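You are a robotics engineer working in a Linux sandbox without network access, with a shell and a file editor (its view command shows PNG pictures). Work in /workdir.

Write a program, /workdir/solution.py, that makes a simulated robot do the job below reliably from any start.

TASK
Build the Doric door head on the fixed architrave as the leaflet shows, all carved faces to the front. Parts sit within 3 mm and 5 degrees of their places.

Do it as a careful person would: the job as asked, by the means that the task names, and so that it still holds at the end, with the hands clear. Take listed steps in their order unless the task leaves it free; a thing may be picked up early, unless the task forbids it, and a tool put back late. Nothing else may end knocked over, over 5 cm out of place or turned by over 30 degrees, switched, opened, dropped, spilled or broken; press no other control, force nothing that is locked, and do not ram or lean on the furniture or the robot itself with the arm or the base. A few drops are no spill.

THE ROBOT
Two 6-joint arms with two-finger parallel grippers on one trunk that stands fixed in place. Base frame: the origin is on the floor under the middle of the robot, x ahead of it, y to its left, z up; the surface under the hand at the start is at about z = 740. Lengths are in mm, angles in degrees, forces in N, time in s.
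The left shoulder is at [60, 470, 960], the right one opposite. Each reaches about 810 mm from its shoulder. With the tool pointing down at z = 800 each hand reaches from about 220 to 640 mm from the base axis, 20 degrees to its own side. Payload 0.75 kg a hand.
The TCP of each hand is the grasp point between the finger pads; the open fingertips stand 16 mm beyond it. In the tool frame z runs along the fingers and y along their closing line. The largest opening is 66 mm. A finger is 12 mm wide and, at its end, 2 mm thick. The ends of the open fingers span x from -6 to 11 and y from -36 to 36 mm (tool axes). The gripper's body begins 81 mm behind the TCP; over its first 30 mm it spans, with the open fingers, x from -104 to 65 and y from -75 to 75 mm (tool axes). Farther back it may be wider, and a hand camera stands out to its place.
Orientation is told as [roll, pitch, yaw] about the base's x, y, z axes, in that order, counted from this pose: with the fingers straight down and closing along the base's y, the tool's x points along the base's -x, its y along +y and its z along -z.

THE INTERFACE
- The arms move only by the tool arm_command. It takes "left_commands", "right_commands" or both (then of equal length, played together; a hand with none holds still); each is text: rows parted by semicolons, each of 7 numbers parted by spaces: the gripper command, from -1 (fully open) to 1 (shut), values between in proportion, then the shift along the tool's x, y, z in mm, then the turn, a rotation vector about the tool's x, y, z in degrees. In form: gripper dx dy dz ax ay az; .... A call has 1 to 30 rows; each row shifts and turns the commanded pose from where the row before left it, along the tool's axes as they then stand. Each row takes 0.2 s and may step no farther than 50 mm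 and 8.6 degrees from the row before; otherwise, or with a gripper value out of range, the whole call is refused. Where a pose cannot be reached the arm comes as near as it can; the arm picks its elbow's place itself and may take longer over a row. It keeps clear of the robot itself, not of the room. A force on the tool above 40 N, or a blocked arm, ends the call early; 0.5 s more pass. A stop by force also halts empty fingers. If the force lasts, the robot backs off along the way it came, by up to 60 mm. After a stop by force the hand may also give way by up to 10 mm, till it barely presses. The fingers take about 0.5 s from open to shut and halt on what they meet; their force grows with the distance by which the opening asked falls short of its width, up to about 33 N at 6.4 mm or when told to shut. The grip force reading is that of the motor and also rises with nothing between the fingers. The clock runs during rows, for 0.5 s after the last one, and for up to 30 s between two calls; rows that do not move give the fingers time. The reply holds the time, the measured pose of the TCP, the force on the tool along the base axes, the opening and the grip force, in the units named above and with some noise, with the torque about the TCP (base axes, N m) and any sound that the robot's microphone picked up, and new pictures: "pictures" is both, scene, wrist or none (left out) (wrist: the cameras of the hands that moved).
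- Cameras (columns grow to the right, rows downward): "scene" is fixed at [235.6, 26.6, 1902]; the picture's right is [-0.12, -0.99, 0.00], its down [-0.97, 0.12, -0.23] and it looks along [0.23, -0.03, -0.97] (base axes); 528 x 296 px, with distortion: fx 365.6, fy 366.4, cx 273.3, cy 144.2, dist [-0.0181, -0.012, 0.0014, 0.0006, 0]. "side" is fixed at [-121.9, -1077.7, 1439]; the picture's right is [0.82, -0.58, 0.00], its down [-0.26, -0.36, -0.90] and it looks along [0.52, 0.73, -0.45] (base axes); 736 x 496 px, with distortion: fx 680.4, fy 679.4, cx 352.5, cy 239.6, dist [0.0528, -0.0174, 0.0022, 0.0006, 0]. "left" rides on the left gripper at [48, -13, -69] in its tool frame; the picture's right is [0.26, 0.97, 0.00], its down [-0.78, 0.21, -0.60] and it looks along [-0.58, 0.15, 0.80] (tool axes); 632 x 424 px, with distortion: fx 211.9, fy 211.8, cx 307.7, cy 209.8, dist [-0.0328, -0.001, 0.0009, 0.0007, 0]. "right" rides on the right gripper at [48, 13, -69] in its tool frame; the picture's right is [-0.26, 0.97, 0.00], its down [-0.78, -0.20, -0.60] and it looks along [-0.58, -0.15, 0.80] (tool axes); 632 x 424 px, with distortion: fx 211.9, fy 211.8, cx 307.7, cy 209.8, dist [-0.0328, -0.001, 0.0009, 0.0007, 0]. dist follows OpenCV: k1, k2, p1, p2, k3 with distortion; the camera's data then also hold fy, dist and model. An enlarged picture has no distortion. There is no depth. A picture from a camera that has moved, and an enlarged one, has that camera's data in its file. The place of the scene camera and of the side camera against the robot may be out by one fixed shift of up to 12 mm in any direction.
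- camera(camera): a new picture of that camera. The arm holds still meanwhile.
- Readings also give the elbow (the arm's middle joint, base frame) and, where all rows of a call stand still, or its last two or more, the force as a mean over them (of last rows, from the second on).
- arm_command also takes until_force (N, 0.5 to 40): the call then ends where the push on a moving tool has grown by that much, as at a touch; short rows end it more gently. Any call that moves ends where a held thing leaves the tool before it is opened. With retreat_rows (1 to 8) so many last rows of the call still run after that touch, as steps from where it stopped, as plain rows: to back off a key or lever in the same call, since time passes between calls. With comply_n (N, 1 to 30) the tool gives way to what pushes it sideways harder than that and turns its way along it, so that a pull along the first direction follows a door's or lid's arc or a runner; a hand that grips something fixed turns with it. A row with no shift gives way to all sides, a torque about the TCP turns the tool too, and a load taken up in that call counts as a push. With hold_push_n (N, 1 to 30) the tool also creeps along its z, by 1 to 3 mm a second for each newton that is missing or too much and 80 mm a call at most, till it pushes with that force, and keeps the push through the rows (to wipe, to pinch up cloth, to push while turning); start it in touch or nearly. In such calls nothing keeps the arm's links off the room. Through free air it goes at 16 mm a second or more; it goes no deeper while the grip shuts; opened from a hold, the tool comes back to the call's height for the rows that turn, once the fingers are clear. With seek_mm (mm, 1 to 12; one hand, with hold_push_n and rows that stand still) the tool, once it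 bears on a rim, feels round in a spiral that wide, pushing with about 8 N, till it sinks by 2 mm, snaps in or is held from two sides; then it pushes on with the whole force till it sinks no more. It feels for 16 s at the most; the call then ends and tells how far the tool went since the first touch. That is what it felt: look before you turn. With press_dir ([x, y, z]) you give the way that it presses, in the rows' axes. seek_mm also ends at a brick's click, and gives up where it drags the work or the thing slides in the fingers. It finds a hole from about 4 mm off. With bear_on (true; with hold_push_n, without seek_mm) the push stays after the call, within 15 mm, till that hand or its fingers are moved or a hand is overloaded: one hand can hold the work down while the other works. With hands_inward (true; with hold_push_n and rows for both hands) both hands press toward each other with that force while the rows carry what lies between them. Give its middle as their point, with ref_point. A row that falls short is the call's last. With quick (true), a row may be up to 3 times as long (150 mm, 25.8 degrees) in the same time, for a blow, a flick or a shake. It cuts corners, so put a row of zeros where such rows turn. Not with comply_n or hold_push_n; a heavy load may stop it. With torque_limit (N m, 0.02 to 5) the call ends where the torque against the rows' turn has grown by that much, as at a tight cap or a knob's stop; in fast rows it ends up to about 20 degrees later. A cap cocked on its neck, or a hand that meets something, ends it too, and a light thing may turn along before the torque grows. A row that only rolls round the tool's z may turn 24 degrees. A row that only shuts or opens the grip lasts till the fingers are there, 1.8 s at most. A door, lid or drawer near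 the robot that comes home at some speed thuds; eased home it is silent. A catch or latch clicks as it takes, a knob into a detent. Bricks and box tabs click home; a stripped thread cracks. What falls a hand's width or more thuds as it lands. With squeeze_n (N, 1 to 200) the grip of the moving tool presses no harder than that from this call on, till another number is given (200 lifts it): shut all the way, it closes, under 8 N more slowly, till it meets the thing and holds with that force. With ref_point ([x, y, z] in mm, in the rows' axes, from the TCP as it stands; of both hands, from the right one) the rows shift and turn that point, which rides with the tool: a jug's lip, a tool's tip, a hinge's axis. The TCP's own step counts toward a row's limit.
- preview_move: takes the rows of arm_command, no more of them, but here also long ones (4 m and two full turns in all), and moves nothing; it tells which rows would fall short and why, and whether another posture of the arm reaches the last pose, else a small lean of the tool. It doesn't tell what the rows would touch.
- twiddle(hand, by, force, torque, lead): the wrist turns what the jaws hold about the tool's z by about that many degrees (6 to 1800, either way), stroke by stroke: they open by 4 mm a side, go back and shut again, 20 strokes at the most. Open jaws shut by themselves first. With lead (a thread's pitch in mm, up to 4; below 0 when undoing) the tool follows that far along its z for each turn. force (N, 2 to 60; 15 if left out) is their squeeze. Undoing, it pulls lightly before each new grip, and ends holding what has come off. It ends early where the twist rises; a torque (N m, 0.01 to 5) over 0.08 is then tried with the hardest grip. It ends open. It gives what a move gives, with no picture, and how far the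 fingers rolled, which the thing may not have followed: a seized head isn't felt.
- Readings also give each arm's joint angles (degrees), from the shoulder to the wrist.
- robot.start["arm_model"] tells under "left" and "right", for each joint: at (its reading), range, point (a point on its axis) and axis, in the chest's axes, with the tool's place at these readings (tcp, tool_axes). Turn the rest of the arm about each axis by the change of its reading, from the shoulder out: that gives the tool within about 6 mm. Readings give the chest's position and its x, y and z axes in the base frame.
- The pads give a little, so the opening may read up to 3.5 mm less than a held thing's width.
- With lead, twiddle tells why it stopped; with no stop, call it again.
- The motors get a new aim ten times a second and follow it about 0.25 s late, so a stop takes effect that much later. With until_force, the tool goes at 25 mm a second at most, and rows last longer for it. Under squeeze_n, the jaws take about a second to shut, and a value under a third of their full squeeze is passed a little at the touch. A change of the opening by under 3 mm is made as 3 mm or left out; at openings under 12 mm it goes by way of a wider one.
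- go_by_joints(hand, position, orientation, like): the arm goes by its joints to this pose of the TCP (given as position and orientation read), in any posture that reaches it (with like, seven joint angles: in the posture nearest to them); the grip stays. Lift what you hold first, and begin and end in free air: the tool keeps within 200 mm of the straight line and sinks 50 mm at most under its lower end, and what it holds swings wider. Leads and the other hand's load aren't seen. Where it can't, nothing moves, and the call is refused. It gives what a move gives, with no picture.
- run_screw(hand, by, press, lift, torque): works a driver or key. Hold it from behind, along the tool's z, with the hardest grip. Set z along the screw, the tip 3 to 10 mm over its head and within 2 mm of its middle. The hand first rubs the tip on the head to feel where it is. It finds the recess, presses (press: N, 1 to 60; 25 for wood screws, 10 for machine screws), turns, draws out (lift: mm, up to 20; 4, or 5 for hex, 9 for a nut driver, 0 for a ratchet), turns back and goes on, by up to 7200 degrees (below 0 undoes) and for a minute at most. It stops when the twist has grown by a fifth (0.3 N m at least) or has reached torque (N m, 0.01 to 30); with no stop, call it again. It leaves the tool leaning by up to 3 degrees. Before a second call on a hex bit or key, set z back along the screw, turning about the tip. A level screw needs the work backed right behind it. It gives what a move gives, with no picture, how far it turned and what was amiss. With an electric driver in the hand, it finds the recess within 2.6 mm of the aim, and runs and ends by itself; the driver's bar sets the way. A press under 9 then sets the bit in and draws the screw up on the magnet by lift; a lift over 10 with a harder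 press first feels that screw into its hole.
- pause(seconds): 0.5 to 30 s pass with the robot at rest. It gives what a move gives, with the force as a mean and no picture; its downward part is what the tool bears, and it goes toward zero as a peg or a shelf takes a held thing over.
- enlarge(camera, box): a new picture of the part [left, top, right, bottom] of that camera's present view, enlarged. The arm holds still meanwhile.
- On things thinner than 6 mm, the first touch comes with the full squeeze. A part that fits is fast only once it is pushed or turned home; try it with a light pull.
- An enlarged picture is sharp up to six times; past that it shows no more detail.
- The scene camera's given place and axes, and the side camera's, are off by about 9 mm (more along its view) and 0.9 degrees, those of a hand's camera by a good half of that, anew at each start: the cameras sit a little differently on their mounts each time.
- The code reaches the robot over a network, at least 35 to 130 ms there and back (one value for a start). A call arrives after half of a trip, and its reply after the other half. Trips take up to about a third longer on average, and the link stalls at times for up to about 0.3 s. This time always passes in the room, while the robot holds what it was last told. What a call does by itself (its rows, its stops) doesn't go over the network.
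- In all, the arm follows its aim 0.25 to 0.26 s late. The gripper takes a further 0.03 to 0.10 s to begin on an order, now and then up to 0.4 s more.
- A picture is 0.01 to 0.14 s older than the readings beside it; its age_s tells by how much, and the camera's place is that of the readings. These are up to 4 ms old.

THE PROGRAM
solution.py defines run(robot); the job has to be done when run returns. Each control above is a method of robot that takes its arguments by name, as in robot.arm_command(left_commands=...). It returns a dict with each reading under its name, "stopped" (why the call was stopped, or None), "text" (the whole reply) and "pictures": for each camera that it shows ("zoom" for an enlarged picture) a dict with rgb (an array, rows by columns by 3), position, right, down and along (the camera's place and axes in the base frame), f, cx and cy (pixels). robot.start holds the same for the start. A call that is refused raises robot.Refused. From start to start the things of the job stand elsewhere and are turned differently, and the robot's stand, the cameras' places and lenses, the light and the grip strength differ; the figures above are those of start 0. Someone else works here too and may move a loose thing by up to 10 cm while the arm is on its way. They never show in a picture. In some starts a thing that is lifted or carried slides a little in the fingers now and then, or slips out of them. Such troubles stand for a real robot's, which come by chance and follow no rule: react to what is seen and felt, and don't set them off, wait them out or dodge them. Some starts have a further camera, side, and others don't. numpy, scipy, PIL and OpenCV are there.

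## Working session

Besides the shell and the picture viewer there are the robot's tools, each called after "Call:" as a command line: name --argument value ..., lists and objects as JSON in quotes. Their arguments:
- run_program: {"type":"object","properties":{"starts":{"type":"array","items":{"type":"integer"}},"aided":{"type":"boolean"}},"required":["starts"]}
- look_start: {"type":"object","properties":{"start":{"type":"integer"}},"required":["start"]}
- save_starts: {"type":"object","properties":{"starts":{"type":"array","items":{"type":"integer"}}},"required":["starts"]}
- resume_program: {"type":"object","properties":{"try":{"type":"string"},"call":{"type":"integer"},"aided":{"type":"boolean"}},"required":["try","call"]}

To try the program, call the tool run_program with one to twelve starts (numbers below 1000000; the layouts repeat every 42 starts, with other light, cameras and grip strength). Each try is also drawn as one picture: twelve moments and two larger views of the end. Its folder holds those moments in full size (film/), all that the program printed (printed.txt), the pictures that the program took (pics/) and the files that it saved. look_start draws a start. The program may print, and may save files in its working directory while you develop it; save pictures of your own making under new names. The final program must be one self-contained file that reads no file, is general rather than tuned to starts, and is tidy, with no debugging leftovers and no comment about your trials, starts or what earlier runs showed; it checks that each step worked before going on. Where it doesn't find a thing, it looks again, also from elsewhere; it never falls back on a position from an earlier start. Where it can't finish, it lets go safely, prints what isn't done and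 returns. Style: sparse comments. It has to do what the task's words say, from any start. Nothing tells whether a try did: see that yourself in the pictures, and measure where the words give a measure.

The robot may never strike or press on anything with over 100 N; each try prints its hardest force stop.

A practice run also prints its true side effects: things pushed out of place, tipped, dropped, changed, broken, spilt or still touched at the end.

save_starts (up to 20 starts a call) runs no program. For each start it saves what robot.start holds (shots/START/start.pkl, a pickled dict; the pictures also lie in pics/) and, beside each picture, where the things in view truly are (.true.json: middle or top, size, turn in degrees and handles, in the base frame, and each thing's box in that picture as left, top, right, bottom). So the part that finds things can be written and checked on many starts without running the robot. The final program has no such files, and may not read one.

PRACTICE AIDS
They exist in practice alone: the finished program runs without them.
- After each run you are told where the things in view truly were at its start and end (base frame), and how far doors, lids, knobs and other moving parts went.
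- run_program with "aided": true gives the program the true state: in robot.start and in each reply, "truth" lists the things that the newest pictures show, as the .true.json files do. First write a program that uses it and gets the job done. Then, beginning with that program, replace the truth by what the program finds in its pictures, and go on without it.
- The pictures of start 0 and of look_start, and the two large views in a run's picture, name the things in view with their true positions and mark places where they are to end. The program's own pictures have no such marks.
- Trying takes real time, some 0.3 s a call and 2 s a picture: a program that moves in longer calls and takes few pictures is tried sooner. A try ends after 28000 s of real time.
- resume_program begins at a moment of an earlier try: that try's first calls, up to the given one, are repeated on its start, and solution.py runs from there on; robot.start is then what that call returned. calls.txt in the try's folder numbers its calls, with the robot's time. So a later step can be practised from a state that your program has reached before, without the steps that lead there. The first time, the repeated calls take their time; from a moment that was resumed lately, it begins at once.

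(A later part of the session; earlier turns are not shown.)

View /workdir/v/a.png

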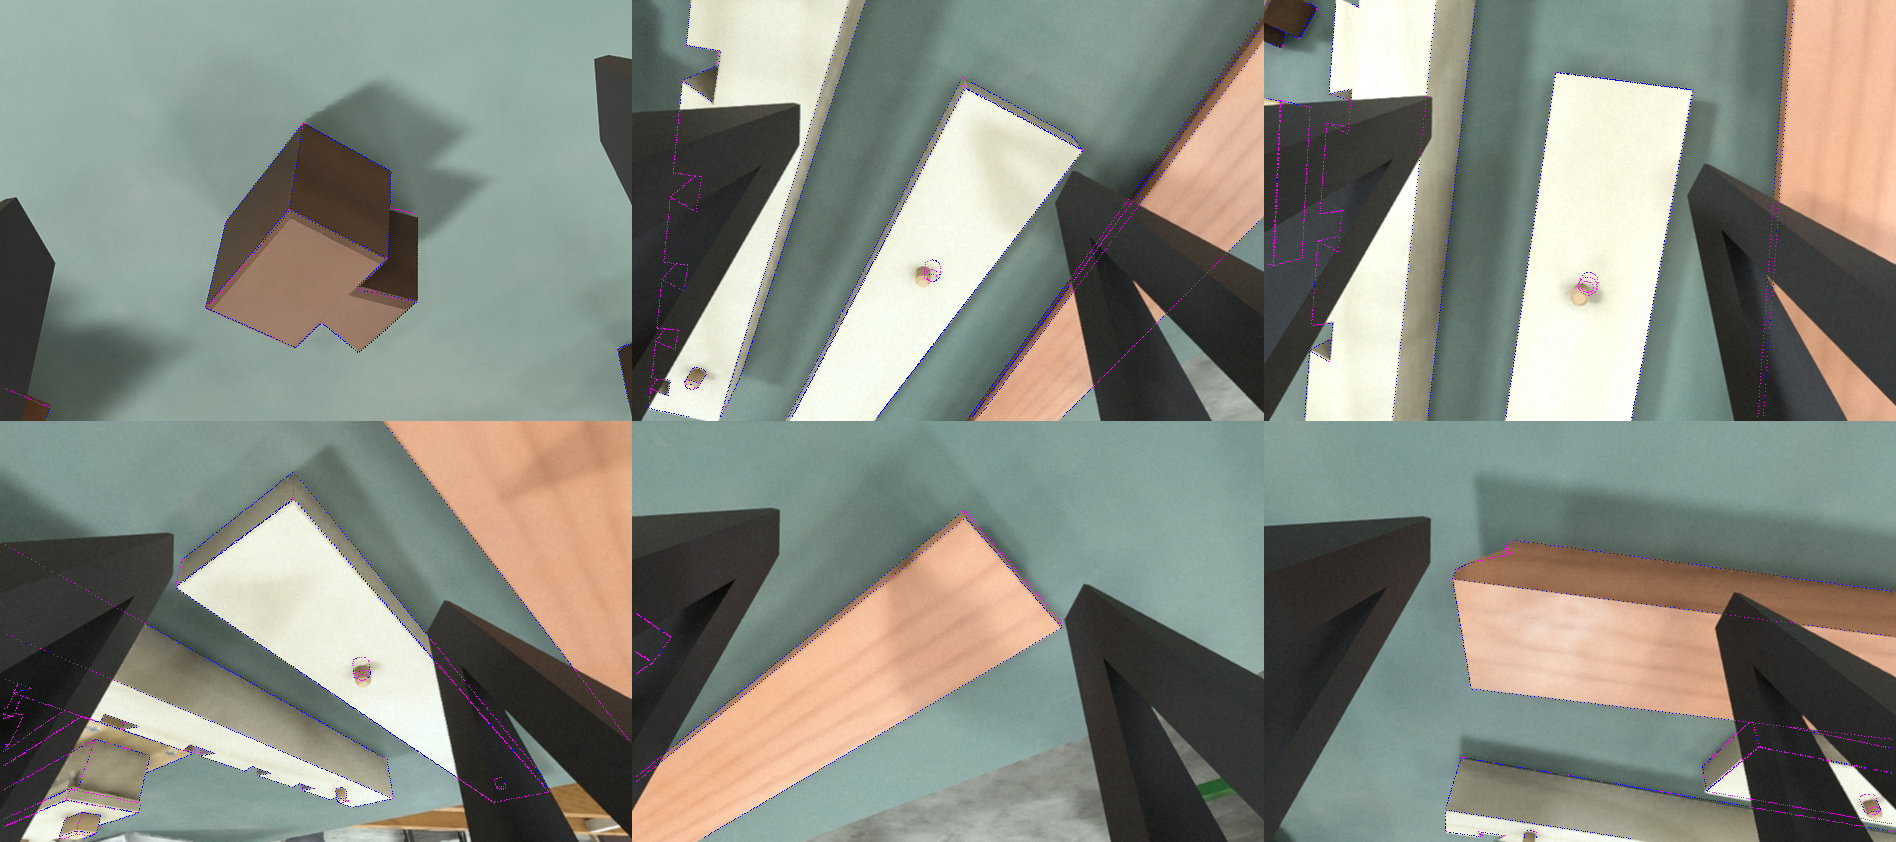

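```bash
cd /workdir; ls; ls dev runs shots; wc -l dev/*.py
```

```text
dev
mont.py
ortho.py
pics
runs
shots
solution.py
start0
v
dev:
__pycache__
ba.py
ba0.pkl
ba1.pkl
ba2.pkl
dims.py
kin.py
rig.py
show.py
vis.py

runs:
002_start0
003_start1
004_start0
005_start0
005_start1
006_start0

shots:
0
1
10
11
12
13
14
15
16
17
18
19
2
3
4
5
6
7
8
9
   63 dev/ba.py
   50 dev/dims.py
  120 dev/kin.py
   64 dev/rig.py
   14 dev/show.py
  359 dev/vis.py
  670 total
```

```bash
cd /workdir; cat dev/kin.py dev/vis.py
```

```text
import numpy as np
from scipy.spatial.transform import Rotation

RAD = np.pi / 180
DOWN = np.diag([-1.0, 1.0, -1.0])


def vec(*a):
    return np.array(a, float)


def unit(v):
    return v / np.linalg.norm(v)


def rot(v):
    return Rotation.from_rotvec(v).as_matrix()


def rotvec(R):
    return Rotation.from_matrix(R).as_rotvec()


def rx(deg):
    c, s = np.cos(deg * RAD), np.sin(deg * RAD)
    return np.array([[1, 0, 0], [0, c, -s], [0, s, c]])


def ry(deg):
    c, s = np.cos(deg * RAD), np.sin(deg * RAD)
    return np.array([[c, 0, s], [0, 1, 0], [-s, 0, c]])


def rz(deg):
    c, s = np.cos(deg * RAD), np.sin(deg * RAD)
    return np.array([[c, -s, 0], [s, c, 0], [0, 0, 1]])


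def pose(R=None, p=(0, 0, 0)):
    T = np.eye(4)
    if R is not None:
        T[:3, :3] = R
    T[:3, 3] = p
    return T


def inv(T):
    return pose(T[:3, :3].T, -T[:3, :3].T @ T[:3, 3])


def apply(T, P):
    return P @ T[:3, :3].T + T[:3, 3]


def shifted(T, d):
    return pose(T[:3, :3], T[:3, 3] + d)


def gap(A, B):
    return np.linalg.norm(A[:3, 3] - B[:3, 3]), np.linalg.norm(rotvec(A[:3, :3].T @ B[:3, :3])) / RAD


def blend(A, B, s):
    return pose(A[:3, :3] @ rot(s * rotvec(A[:3, :3].T @ B[:3, :3])), (1 - s) * A[:3, 3] + s * B[:3, 3])


def from_reading(p, rpy):
    return pose(rz(rpy[2]) @ ry(rpy[1]) @ rx(rpy[0]) @ DOWN, p)


def to_rpy(T):
    return Rotation.from_matrix(T[:3, :3] @ DOWN).as_euler('xyz', degrees=True)


class Chain:
    """Joints in degrees: azimuth, shoulder, elbow, forearm roll, wrist pitch, wrist roll."""
    UPPER, FORE, HAND, CRANK = 305.94, 300.0, 199.7, 11.31
    LOW = vec(-170, -100, 14, -170, -100, -170)
    HIGH = vec(170, 69.5, 170, 170, 122, 170)
    FLANGE = np.array([[0, 0, 1.0], [0, 1, 0], [-1, 0, 0]])

    def __init__(self, shoulder):
        self.S = np.array(shoulder, float)

    def frames(self, q):
        R1 = rz(q[0])
        elbow = self.S + R1 @ ry(q[1] + self.CRANK) @ vec(0, 0, self.UPPER)
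        R3 = R1 @ ry(q[1] + q[2] - 90)
        wrist = elbow + R3[:, 0] * self.FORE
        R4 = R3 @ rx(q[3])
        R5 = R4 @ ry(q[4])
        T = pose(R5 @ rx(q[5]) @ self.FLANGE, wrist + R5[:, 0] * self.HAND)
        axes = np.array([[0, 0, 1], R1[:, 1], R1[:, 1], R3[:, 0], R4[:, 1], R5[:, 0]])
        return T, np.array([self.S, self.S, elbow, wrist, wrist, wrist]), axes

    def fk(self, q):
        return self.frames(q)[0]

    def jacobian(self, q):
        T, points, axes = self.frames(q)
        return np.vstack([np.cross(axes, T[:3, 3] - points).T * RAD, axes.T])

    def stretch(self, T):
        return np.linalg.norm(T[:3, 3] - T[:3, 2] * self.HAND - self.S)

    def ik(self, T, near=None):
        w = T[:3, 3] - T[:3, 2] * self.HAND - self.S
        d = min(np.linalg.norm(w), self.UPPER + self.FORE - 1e-3)
        az = np.arctan2(w[1], w[0]) / RAD
        bend = np.arccos(np.clip((d * d - self.UPPER ** 2 - self.FORE ** 2) / (2 * self.UPPER * self.FORE), -1, 1))
        lean = np.arctan2(np.hypot(w[0], w[1]), w[2]) - np.arctan2(self.FORE * np.sin(bend), self.UPPER + self.FORE * np.cos(bend))
        q2, q3 = lean / RAD - self.CRANK, bend / RAD + self.CRANK
        M = (rz(az) @ ry(q2 + q3 - 90)).T @ T[:3, :3] @ self.FLANGE.T
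        q = vec(az, q2, q3, np.arctan2(M[1, 0], -M[2, 0]) / RAD, np.arccos(np.clip(M[0, 0], -1, 1)) / RAD,
                np.arctan2(M[0, 1], M[0, 2]) / RAD)
        if near is not None:
            other = q * vec(1, 1, 1, 1, -1, 1) + vec(0, 0, 0, 180, 0, 180)
            both = [near + (c - near + 180) % 360 - 180 for c in (q, other)]
            q = min(both, key=lambda c: np.abs(c - near).sum())
        return q
import cv2
from scipy.spatial import ConvexHull, cKDTree
from kin import *

TABLE_Z = 740.0
TABLE, CREAM, TAN, BRICK, WALNUT, ROBOT, UNKNOWN = range(7)
REDNESS = vec(0.0, 0.22, 0.34, 0.6, 0.5, 0.0, 0.0)


def inset(poly, by):
    d = np.roll(poly, -1, 0) - poly
    n = np.c_[-d[:, 1], d[:, 0]] / np.linalg.norm(d, axis=1)[:, None]
    n *= np.sign((n * (poly.mean(0) - poly)).sum())
    m = np.roll(n, 1, 0)
    return poly + by * (n + m) / (1 + (n * m).sum(1))[:, None]


def prism(poly, z0, z1, top=0.0, foot=0.0):
    poly = np.array(poly, float)
    rings = [(poly, z0 + foot), (poly, z1 - top)]
    rings += [(inset(poly, c), z) for c, z in ((foot, z0), (top, z1)) if c]
    return np.vstack([np.c_[ring, np.full(len(ring), z)] for ring, z in rings])


def box(x0, x1, y0, y1, z0, z1, top=0.0, foot=0.0):
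    return prism([(x0, y0), (x1, y0), (x1, y1), (x0, y1)], z0, z1, top, foot)


def circle(x, y, r, n=12):
    a = np.arange(n) * 2 * np.pi / n
    return np.c_[x + r * np.cos(a), y + r * np.sin(a)]


class Shape:
    """A union of convex pieces, with points along its visible creases."""

    def __init__(self, pieces, edges=True):
        hulls = [ConvexHull(v) for v, _ in pieces]
        planes = [h.equations[np.unique(h.equations.round(4), axis=0, return_index=True)[1]] for h in hulls]
        self.planes = [p.astype('f4') for p in planes]
        self.stuff = [m for _, m in pieces]
        self.corners = np.vstack([v for v, _ in pieces])
        self.lo, self.hi = self.corners.min(0), self.corners.max(0)
        self.bounds = np.array([[v.min(0), v.max(0)] for v, _ in pieces])
        self.middle = (self.lo + self.hi) / 2
        if edges:
            self.trace(hulls)

    def depth(self, P):
        """Signed distance, under-estimated beyond corners."""
        return np.min([(P @ p[:, :3].T + p[:, 3]).max(-1) for p in self.planes], 0)

    def trace(self, hulls):
        rows, first = [], 0
        for h in hulls:
            for f, others in enumerate(h.neighbors):
                for k, g in enumerate(others):
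                    n1, n2 = h.equations[f, :3], h.equations[g, :3]
                    if g > f and n1 @ n2 < 0.9999:
                        i, j = np.delete(h.simplices[f], k) + first
                        length = np.linalg.norm(self.corners[j] - self.corners[i])
                        n = int(length / (0.6 if length < 100 else 1.5)) + 1
                        s = np.arange(n)
                        rows.append(np.c_[np.tile([i, j, length / n, *n1, *n2], (n, 1)), (s + 0.5) / n,
                                          (s * 0.618034 + 0.37 * len(rows)) % 1])
            first += len(h.points)
        e = np.vstack(rows)
        a, b = self.corners[e[:, 0].astype(int)], self.corners[e[:, 1].astype(int)]
        P, t = a + (b - a) * e[:, 9:10], (b - a) / np.linalg.norm(b - a, axis=1)[:, None]
        u, v = e[:, 3:6], np.cross(t, e[:, 3:6])
        solid = sum((self.depth(P + 0.1 * (np.cos(w) * u + np.sin(w) * v)) < 0).astype(int)
                    for w in (np.arange(24) + 0.5) * np.pi / 12)
        smooth = (e[:, 3:6] * e[:, 6:9]).sum(1) > 0.82
        keep = np.where(smooth, solid <= 12, (np.abs(solid - 12) > 1) & (solid < 23))
        self.edge = e[keep]
        self.P, self.tangent, self.smooth = P[keep], t[keep], smooth[keep]

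    def cast(self, origin, rays, reach, stuff):
        """Shorten `reach` along each ray to its first hit, noting what was hit."""
        with np.errstate(divide='ignore', invalid='ignore'):
            back = 1 / rays
            a, b = (self.lo - origin) * back, (self.hi - origin) * back
            near, far = np.minimum(a, b).max(1), np.maximum(a, b).min(1)
            some = np.flatnonzero((near <= far) & (far > 0) & (near < reach))
            if not len(some):
                return
            d, best, what = rays[some].astype('f4').T, reach[some], stuff[some]
            for p, m in zip(self.planes, self.stuff):
                slope = p[:, :3] @ d
                t = -(p[:, :3] @ origin + p[:, 3] + 0.02).astype('f4')[:, None] / slope
                near = np.where(slope < 0, t, -1e9).max(0)
                hit = (near < np.where(slope >= 0, t, 1e9).min(0)) & (near > 0) & (near < best)
                best[hit], what[hit] = near[hit], m
            reach[some], stuff[some] = best, what


class Body:
    def __init__(self, kind, shape, T):
        self.kind, self.shape, self.T = kind, shape, T

    @property
    def middle(self):
        return apply(self.T, self.shape.middle)


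def cast(bodies, origin, rays):
    reach, stuff = np.full(len(rays), 5000.0), np.full(len(rays), UNKNOWN)
    down = rays[:, 2] < -0.05
    t = (TABLE_Z - origin[2]) / rays[down, 2]
    spot = origin + rays[down] * t[:, None]
    reach[down] = t + 8
    stuff[down] = np.where((spot[:, 0] > 200) & (spot[:, 0] < 950) & (np.abs(spot[:, 1]) < 560), TABLE, UNKNOWN)
    for b in bodies:
        R = b.T[:3, :3]
        b.shape.cast((origin - b.T[:3, 3]) @ R, rays @ R, reach, stuff)
    return reach, stuff


def sample(image, at):
    flat = at.reshape(-1, at.shape[-2], 2).astype('f4')
    out = cv2.remap(image, flat[..., 0], flat[..., 1], cv2.INTER_LINEAR, borderMode=cv2.BORDER_REPLICATE)
    return out.reshape(at.shape[:-1] + image.shape[2:])


class Picture:
    def __init__(self, data):
        self.rgb = data['rgb']
        self.size = np.array(self.rgb.shape[1::-1])
        self.f, self.c = vec(data['f'], data.get('fy', data['f'])), vec(data['cx'], data['cy'])
        self.dist = data.get('dist') if data.get('dist') is not None else [0] * 5
        u, _, v = np.linalg.svd(np.array([data['right'], data['down'], data['along']]).T)
        self.given = pose(u @ v, data['position'])
        tone = cv2.GaussianBlur(np.sqrt(self.rgb.astype('f4') + 6), (0, 0), 0.8)
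        self.gx, self.gy = (cv2.Scharr(tone, -1, a, b, scale=1 / 32) for a, b in ((1, 0), (0, 1)))
        self.red = 2 * np.log(tone[..., 0] / tone[..., 1])
        self.grain = max(0.025, float(np.median(np.linalg.norm(self.gx[::3, ::3], axis=2))))

    def project(self, Q):
        z = np.maximum(Q[:, 2], 1.0)
        x, y = Q[:, 0] / z, Q[:, 1] / z
        k1, k2, p1, p2, k3 = self.dist
        r = np.minimum(x * x + y * y, 4.0)
        g = 1 + r * (k1 + r * (k2 + r * k3)) if np.abs(self.c / self.f).max() > 1 else 1 + np.minimum(r, 1) * (k1 + np.minimum(r, 1) * k2)
        return np.c_[x * g + 2 * p1 * x * y + p2 * (r + 2 * x * x), y * g + p1 * (r + 2 * y * y) + 2 * p2 * x * y] * self.f + self.c

    def inside(self, uv, border=3):
        return ((uv > border) & (uv < self.size - 1 - border)).all(1)


class Outline:
    """The edge points of some bodies that one picture should show."""

    def __init__(self, pic, C, bodies, others, spacing=4.0, most=500):
        self.pic, eye, W = pic, C[:3, 3], inv(C)
        parts = []
        for k, b in enumerate(bodies):
            s, M = b.shape, W @ b.T
            Q, t = apply(M, s.P), s.tangent @ M[:3, :3].T
            uv = pic.project(Q)
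            step = np.linalg.norm(pic.project(Q + t) - uv, axis=1)
            view = s.P - apply(inv(b.T), eye)
            f1, f2 = (view * s.edge[:, 3:6]).sum(1), (view * s.edge[:, 6:9]).sum(1)
            ok = (Q[:, 2] > 8) & pic.inside(uv) & (~s.smooth | (f1 * f2 < 0)) & (step > 0.15 * pic.f[0] / np.abs(Q[:, 2]))
            share = step * s.edge[:, 2]
            i = np.flatnonzero(ok & (s.edge[:, 10] < share / max(spacing, share[ok].sum() / (2.5 * most))))
            parts.append((np.full(len(i), k), i, s.P[i], s.tangent[i], apply(b.T, s.P[i]), s.tangent[i] @ b.T[:3, :3].T))
        who, index, P, tangent, X, t = (np.concatenate(c) for c in zip(*parts))
        far = np.linalg.norm(X - eye, axis=1)
        rays = (X - eye) / far[:, None]
        everything = list(bodies) + list(others)
        ok = cast(everything, eye, rays)[0] > far - 0.4
        aside = np.cross(t[ok], rays[ok])
        aside *= (2.5 / pic.f[0] / np.linalg.norm(aside, axis=1))[:, None]
        sides = cast(everything, eye, np.vstack([rays[ok] - aside, rays[ok] + aside]))[1].reshape(2, -1)
        clear = (sides != ROBOT).all(0)
        ok[ok] = clear
        self.who, self.index, self.P, self.tangent, self.sides = who[ok], index[ok], P[ok], tangent[ok], sides[:, clear]
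        self.known = (self.sides != UNKNOWN).all(0)
        self.step = REDNESS[self.sides[1]] - REDNESS[self.sides[0]]

    def place(self, C, poses):
        T = (inv(C) @ np.array(poses))[self.who]
        self.Q = np.einsum('nij,nj->ni', T[:, :3, :3], self.P) + T[:, :3, 3]
        self.uv = self.pic.project(self.Q)
        t = self.pic.project(self.Q + 0.1 * np.einsum('nij,nj->ni', T[:, :3, :3], self.tangent)) - self.uv
        self.normal = np.c_[t[:, 1], -t[:, 0]] / (np.linalg.norm(t, axis=1)[:, None] + 1e-12)

    def search(self, reach):
        """The best few picture edges across each point: their places and how well they suit."""
        pic, n = self.pic, self.normal
        s = np.arange(-reach - 2, reach + 3)
        at = self.uv[:, None] + s[None, :, None] * n[:, None]
        t = 1.5 * np.c_[-n[:, 1], n[:, 0]][:, None]
        gx, gy = (sum(sample(g, at + k * t) for k in (-1, 0, 1)) / 3 for g in (pic.gx, pic.gy))
        nx, ny = n[:, 0, None, None], n[:, 1, None, None]
        across, along = np.linalg.norm(gx * nx + gy * ny, axis=2), np.linalg.norm(gy * nx - gx * ny, axis=2)
        red = sample(pic.red, at)
        a, m, b = across[:, 1:-3], across[:, 2:-2], across[:, 3:-1]
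        peak = (m >= a) & (m > b) & (m > 2.0 * along[:, 2:-2]) & (m > 2.0 * pic.grain)
        miss = (red[:, 4:] - red[:, :-4] - 0.85 * self.step[:, None]) / (0.11 + 0.3 * np.abs(self.step[:, None]))
        suits = np.where(self.known[:, None], 0.15 + 0.85 * np.exp(-0.5 * miss ** 2), 0.6)
        worth = peak * suits * m / (m + 5 * pic.grain)
        where = s[2:-2] + 0.5 * (a - b) / np.minimum(a - 2 * m + b, -1e-9)
        top = np.argsort(-worth, 1)[:, :4]
        self.worth = np.take_along_axis(worth, top, 1)
        self.rivals = np.tile([-99.0, 99.0], (len(n), 1))
        if len(n) > 12:
            _, j = cKDTree(self.uv).query(self.uv, 12)
            apart = ((self.uv[j] - self.uv[:, None]) * n[:, None]).sum(2)
            beside = (np.abs((n[j] * n[:, None]).sum(2)) > 0.985) & (np.linalg.norm(self.uv[j] - self.uv[:, None], axis=2) < 20)
            self.rivals = np.c_[np.where(beside & (apart < -0.5), apart, -99).max(1), np.where(beside & (apart > 0.5), apart, 99).min(1)]
        self.found = self.uv[:, None] + (np.take_along_axis(where, top, 1) * (self.worth > 0))[..., None] * n[:, None]

    def match(self, sigma):
        d = ((self.found - self.uv[:, None]) * self.normal[:, None]).sum(2)
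        near = np.exp(-0.5 * (d / sigma) ** 2)
        rivals = np.exp(-0.5 * ((d[..., None] - self.rivals[:, None]) / sigma) ** 2).sum(2)
        p = self.worth * near
        total = p.sum(1)
        self.fit = p.max(1)
        p *= near / (near + rivals + 1e-12)
        own = p.sum(1)
        return (p * d).sum(1) / (own + 1e-9), own / (total + 0.15)

    def pull(self):
        """Pixels along the normal per mm of motion, in the camera's axes."""
        n = self.normal * self.pic.f / self.Q[:, 2:]
        return np.c_[n, -(n * self.Q[:, :2]).sum(1) / self.Q[:, 2]]


def nudge(T, d, about):
    R = rot(d[3:] * RAD)
    return pose(R @ T[:3, :3], about + R @ (T[:3, 3] - about) + d[:3])


def offset(T, T0, about):
    """The nudge that takes T0 to T."""
    D = T @ inv(T0)
    return np.r_[apply(D, about) - about, rotvec(D[:3, :3]) / RAD]


def weights(mm, deg):
    return np.diag(1 / np.r_[np.broadcast_to(mm, 3), np.broadcast_to(deg, 3)] ** 2.0)


def cues(pic, blur):
    """Per edge direction: how much of an edge, and how much of a step in redness, lies near each pixel."""
    small = max(1, int(blur / 1.5))
    out = []
    xx, xy, yy = ((a * b).sum(2) for a, b in ((pic.gx, pic.gx), (pic.gx, pic.gy), (pic.gy, pic.gy)))
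    rx_, ry_ = (cv2.Sobel(pic.red, -1, a, b, scale=1 / 8) for a, b in ((1, 0), (0, 1)))
    for w in np.arange(8) * np.pi / 8:
        c, s = np.float32(np.cos(w)), np.float32(np.sin(w))
        power = np.maximum(c * c * xx + 2 * c * s * xy + s * s * yy, 0)
        facing = (power / (xx + yy + 1e-9)) ** 4
        both = np.dstack([facing * power / (power + (6 * pic.grain) ** 2), facing * (c * rx_ + s * ry_)])
        both = cv2.GaussianBlur(cv2.resize(both, None, fx=1 / small, fy=1 / small, interpolation=cv2.INTER_AREA), (0, 0), blur / small)
        both[..., 0] = (both[..., 0] - cv2.blur(both[..., 0], (int(8 * blur / small) | 1,) * 2)) * blur
        both[..., 1] = np.clip(both[..., 1] * blur * 2.5, -0.6, 0.6)
        out.append(both)
    return np.array(out), small


def rough(pic, C, bodies, others, reach, turns, blur=2.5, keep=3):
    """Camera poses, turned by up to `reach` pixels, from which the bodies would look as pictured."""
    o = Outline(pic, C, bodies, others, 5.0, 120)
    if len(o.who) < 12:
        return []
    o.place(C, [b.T for b in bodies])
    maps, small = cues(pic, blur)
    pick = np.random.default_rng(0).permutation(len(o.who))[:450]
    angle = np.round(np.arctan2(o.normal[pick, 1], o.normal[pick, 0]) / np.pi * 8).astype(int) % 16
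    step = (o.step * o.known)[pick] * np.where(angle < 8, 1, -1)
    Q, uv = o.Q[pick], o.uv[pick]
    centre = np.median(Q, 0)
    z = unit(centre)
    x = unit(np.cross([0, 1, 0], z))
    axes = [x, np.cross(z, x), z]
    slopes = [(pic.project(Q @ rot(1e-3 * a).T) - uv) * 1e3 for a in axes]
    slopes.append(pic.project(Q + z) - uv)
    g = np.arange(-int(reach / blur), int(reach / blur) + 1) * blur / pic.f[0]
    pan = np.stack(np.meshgrid(g, g), -1).reshape(-1, 2)
    pan = pan[np.hypot(*pan.T) <= g[-1] * 1.05]
    moved = (pan[:, :1, None] * slopes[0] + pan[:, 1:, None] * slopes[1]).astype('f4') / small
    h, w = maps.shape[1:3]
    table, base = maps.reshape(-1, 2), angle % 8 * h * w
    found = []
    for roll, back in turns:
        at = (moved + ((uv + roll * RAD * slopes[2] + back * slopes[3] + 0.5) / small).astype('f4')).astype('i4')
        seen = (at[..., 0] >= 0) & (at[..., 0] < w) & (at[..., 1] >= 0) & (at[..., 1] < h)
        got = table[np.where(seen, base + at[..., 1] * w + at[..., 0], 0)]
        score = ((got[..., 0] + 3 * got[..., 1] * step) * seen).mean(1)
        for i in np.argsort(-score)[:40]:
            found.append((score[i], *pan[i], roll, back))
    out = []
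    for s, a, b, roll, back in sorted(found, reverse=True):
        if len(out) < keep and all(np.hypot(a - p[0], b - p[1]) * pic.f[0] > 2.2 * blur for p, _ in out):
            out.append(((a, b), C @ inv(pose(rot(a * axes[0] + b * axes[1] + roll * RAD * z), back * z))))
    return [T for _, T in out]


class Fit:
    """Fits a camera's pose and those of some bodies to pictures taken from one place."""

    def __init__(self, pics, C, bodies, others=(), camera=None, loose=None):
        self.pics, self.C, self.others = pics, C, list(others)
        self.bodies = [Body(b.kind, b.shape, b.T) for b in bodies]
        self.camera = camera
        self.loose = loose or {}

    def run(self, sigmas, most=400):
        blocks = {k: 6 + 6 * i for i, k in enumerate(self.loose)}
        n = 6 + 6 * len(blocks)
        outlines = []
        for turn, sigma in enumerate(sigmas):
            if turn in (0, len(sigmas) // 2):
                outlines = [o for o in (Outline(p, self.C, self.bodies, self.others, 4.0, most) for p in self.pics) if len(o.who)]
            for o in outlines:
                o.place(self.C, [b.T for b in self.bodies])
                o.search(int(2.5 * sigma + 2))
            for _ in range(4):
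                H, g = np.zeros((n, n)), np.zeros(n)
                middles = np.array([b.middle for b in self.bodies])
                for o in outlines:
                    o.place(self.C, [b.T for b in self.bodies])
                    d, w = o.match(sigma)
                    pull, X = o.pull() @ self.C[:3, :3].T, apply(self.C, o.Q)
                    J = np.zeros((len(d), n))
                    J[:, :6] = -np.c_[pull, np.cross(X - self.C[:3, 3], pull) * RAD]
                    own = np.c_[pull, np.cross(X - middles[o.who], pull) * RAD]
                    for k, at in blocks.items():
                        J[:, at:at + 6] = own * (o.who == k)[:, None]
                    w = w / (2.0 * max(sigma, 1.0)) ** 2
                    H += J.T @ (J * w[:, None])
                    g += J.T @ (w * d)
                self.seen_weight = H.copy()
                cost = 0.0
                if self.camera is None:
                    H[:6, :6] += 1e12 * np.eye(6)
                priors = [(at, self.bodies[k].T, middles[k], self.loose[k]) for k, at in blocks.items()]
                for at, T, about, prior in priors + [(0, self.C, self.C[:3, 3], self.camera)] * (self.camera is not None):
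                    e = offset(T, prior[0], about)
                    H[at:at + 6, at:at + 6] += prior[1]
                    g[at:at + 6] -= prior[1] @ e
                    cost += e @ prior[1] @ e
                d = np.linalg.solve(H, g) * 1.3
                self.C = nudge(self.C, d[:6], self.C[:3, 3])
                for k, at in blocks.items():
                    self.bodies[k].T = nudge(self.bodies[k].T, d[at:at + 6], middles[k])
        self.count, self.hits = np.zeros(len(self.bodies)), np.zeros(len(self.bodies))
        for o in outlines:
            o.place(self.C, [b.T for b in self.bodies])
            o.match(0.9)
            self.count += np.bincount(o.who, minlength=len(self.bodies))
            self.hits += np.bincount(o.who, o.fit, len(self.bodies))
        self.outlines, self.spread, self.blocks, self.strain = outlines, np.linalg.inv(H), blocks, cost
        self.scores = self.hits / np.maximum(self.count, 1)
        self.score = self.hits.sum() / max(self.count.sum(), 1)
        return self
```

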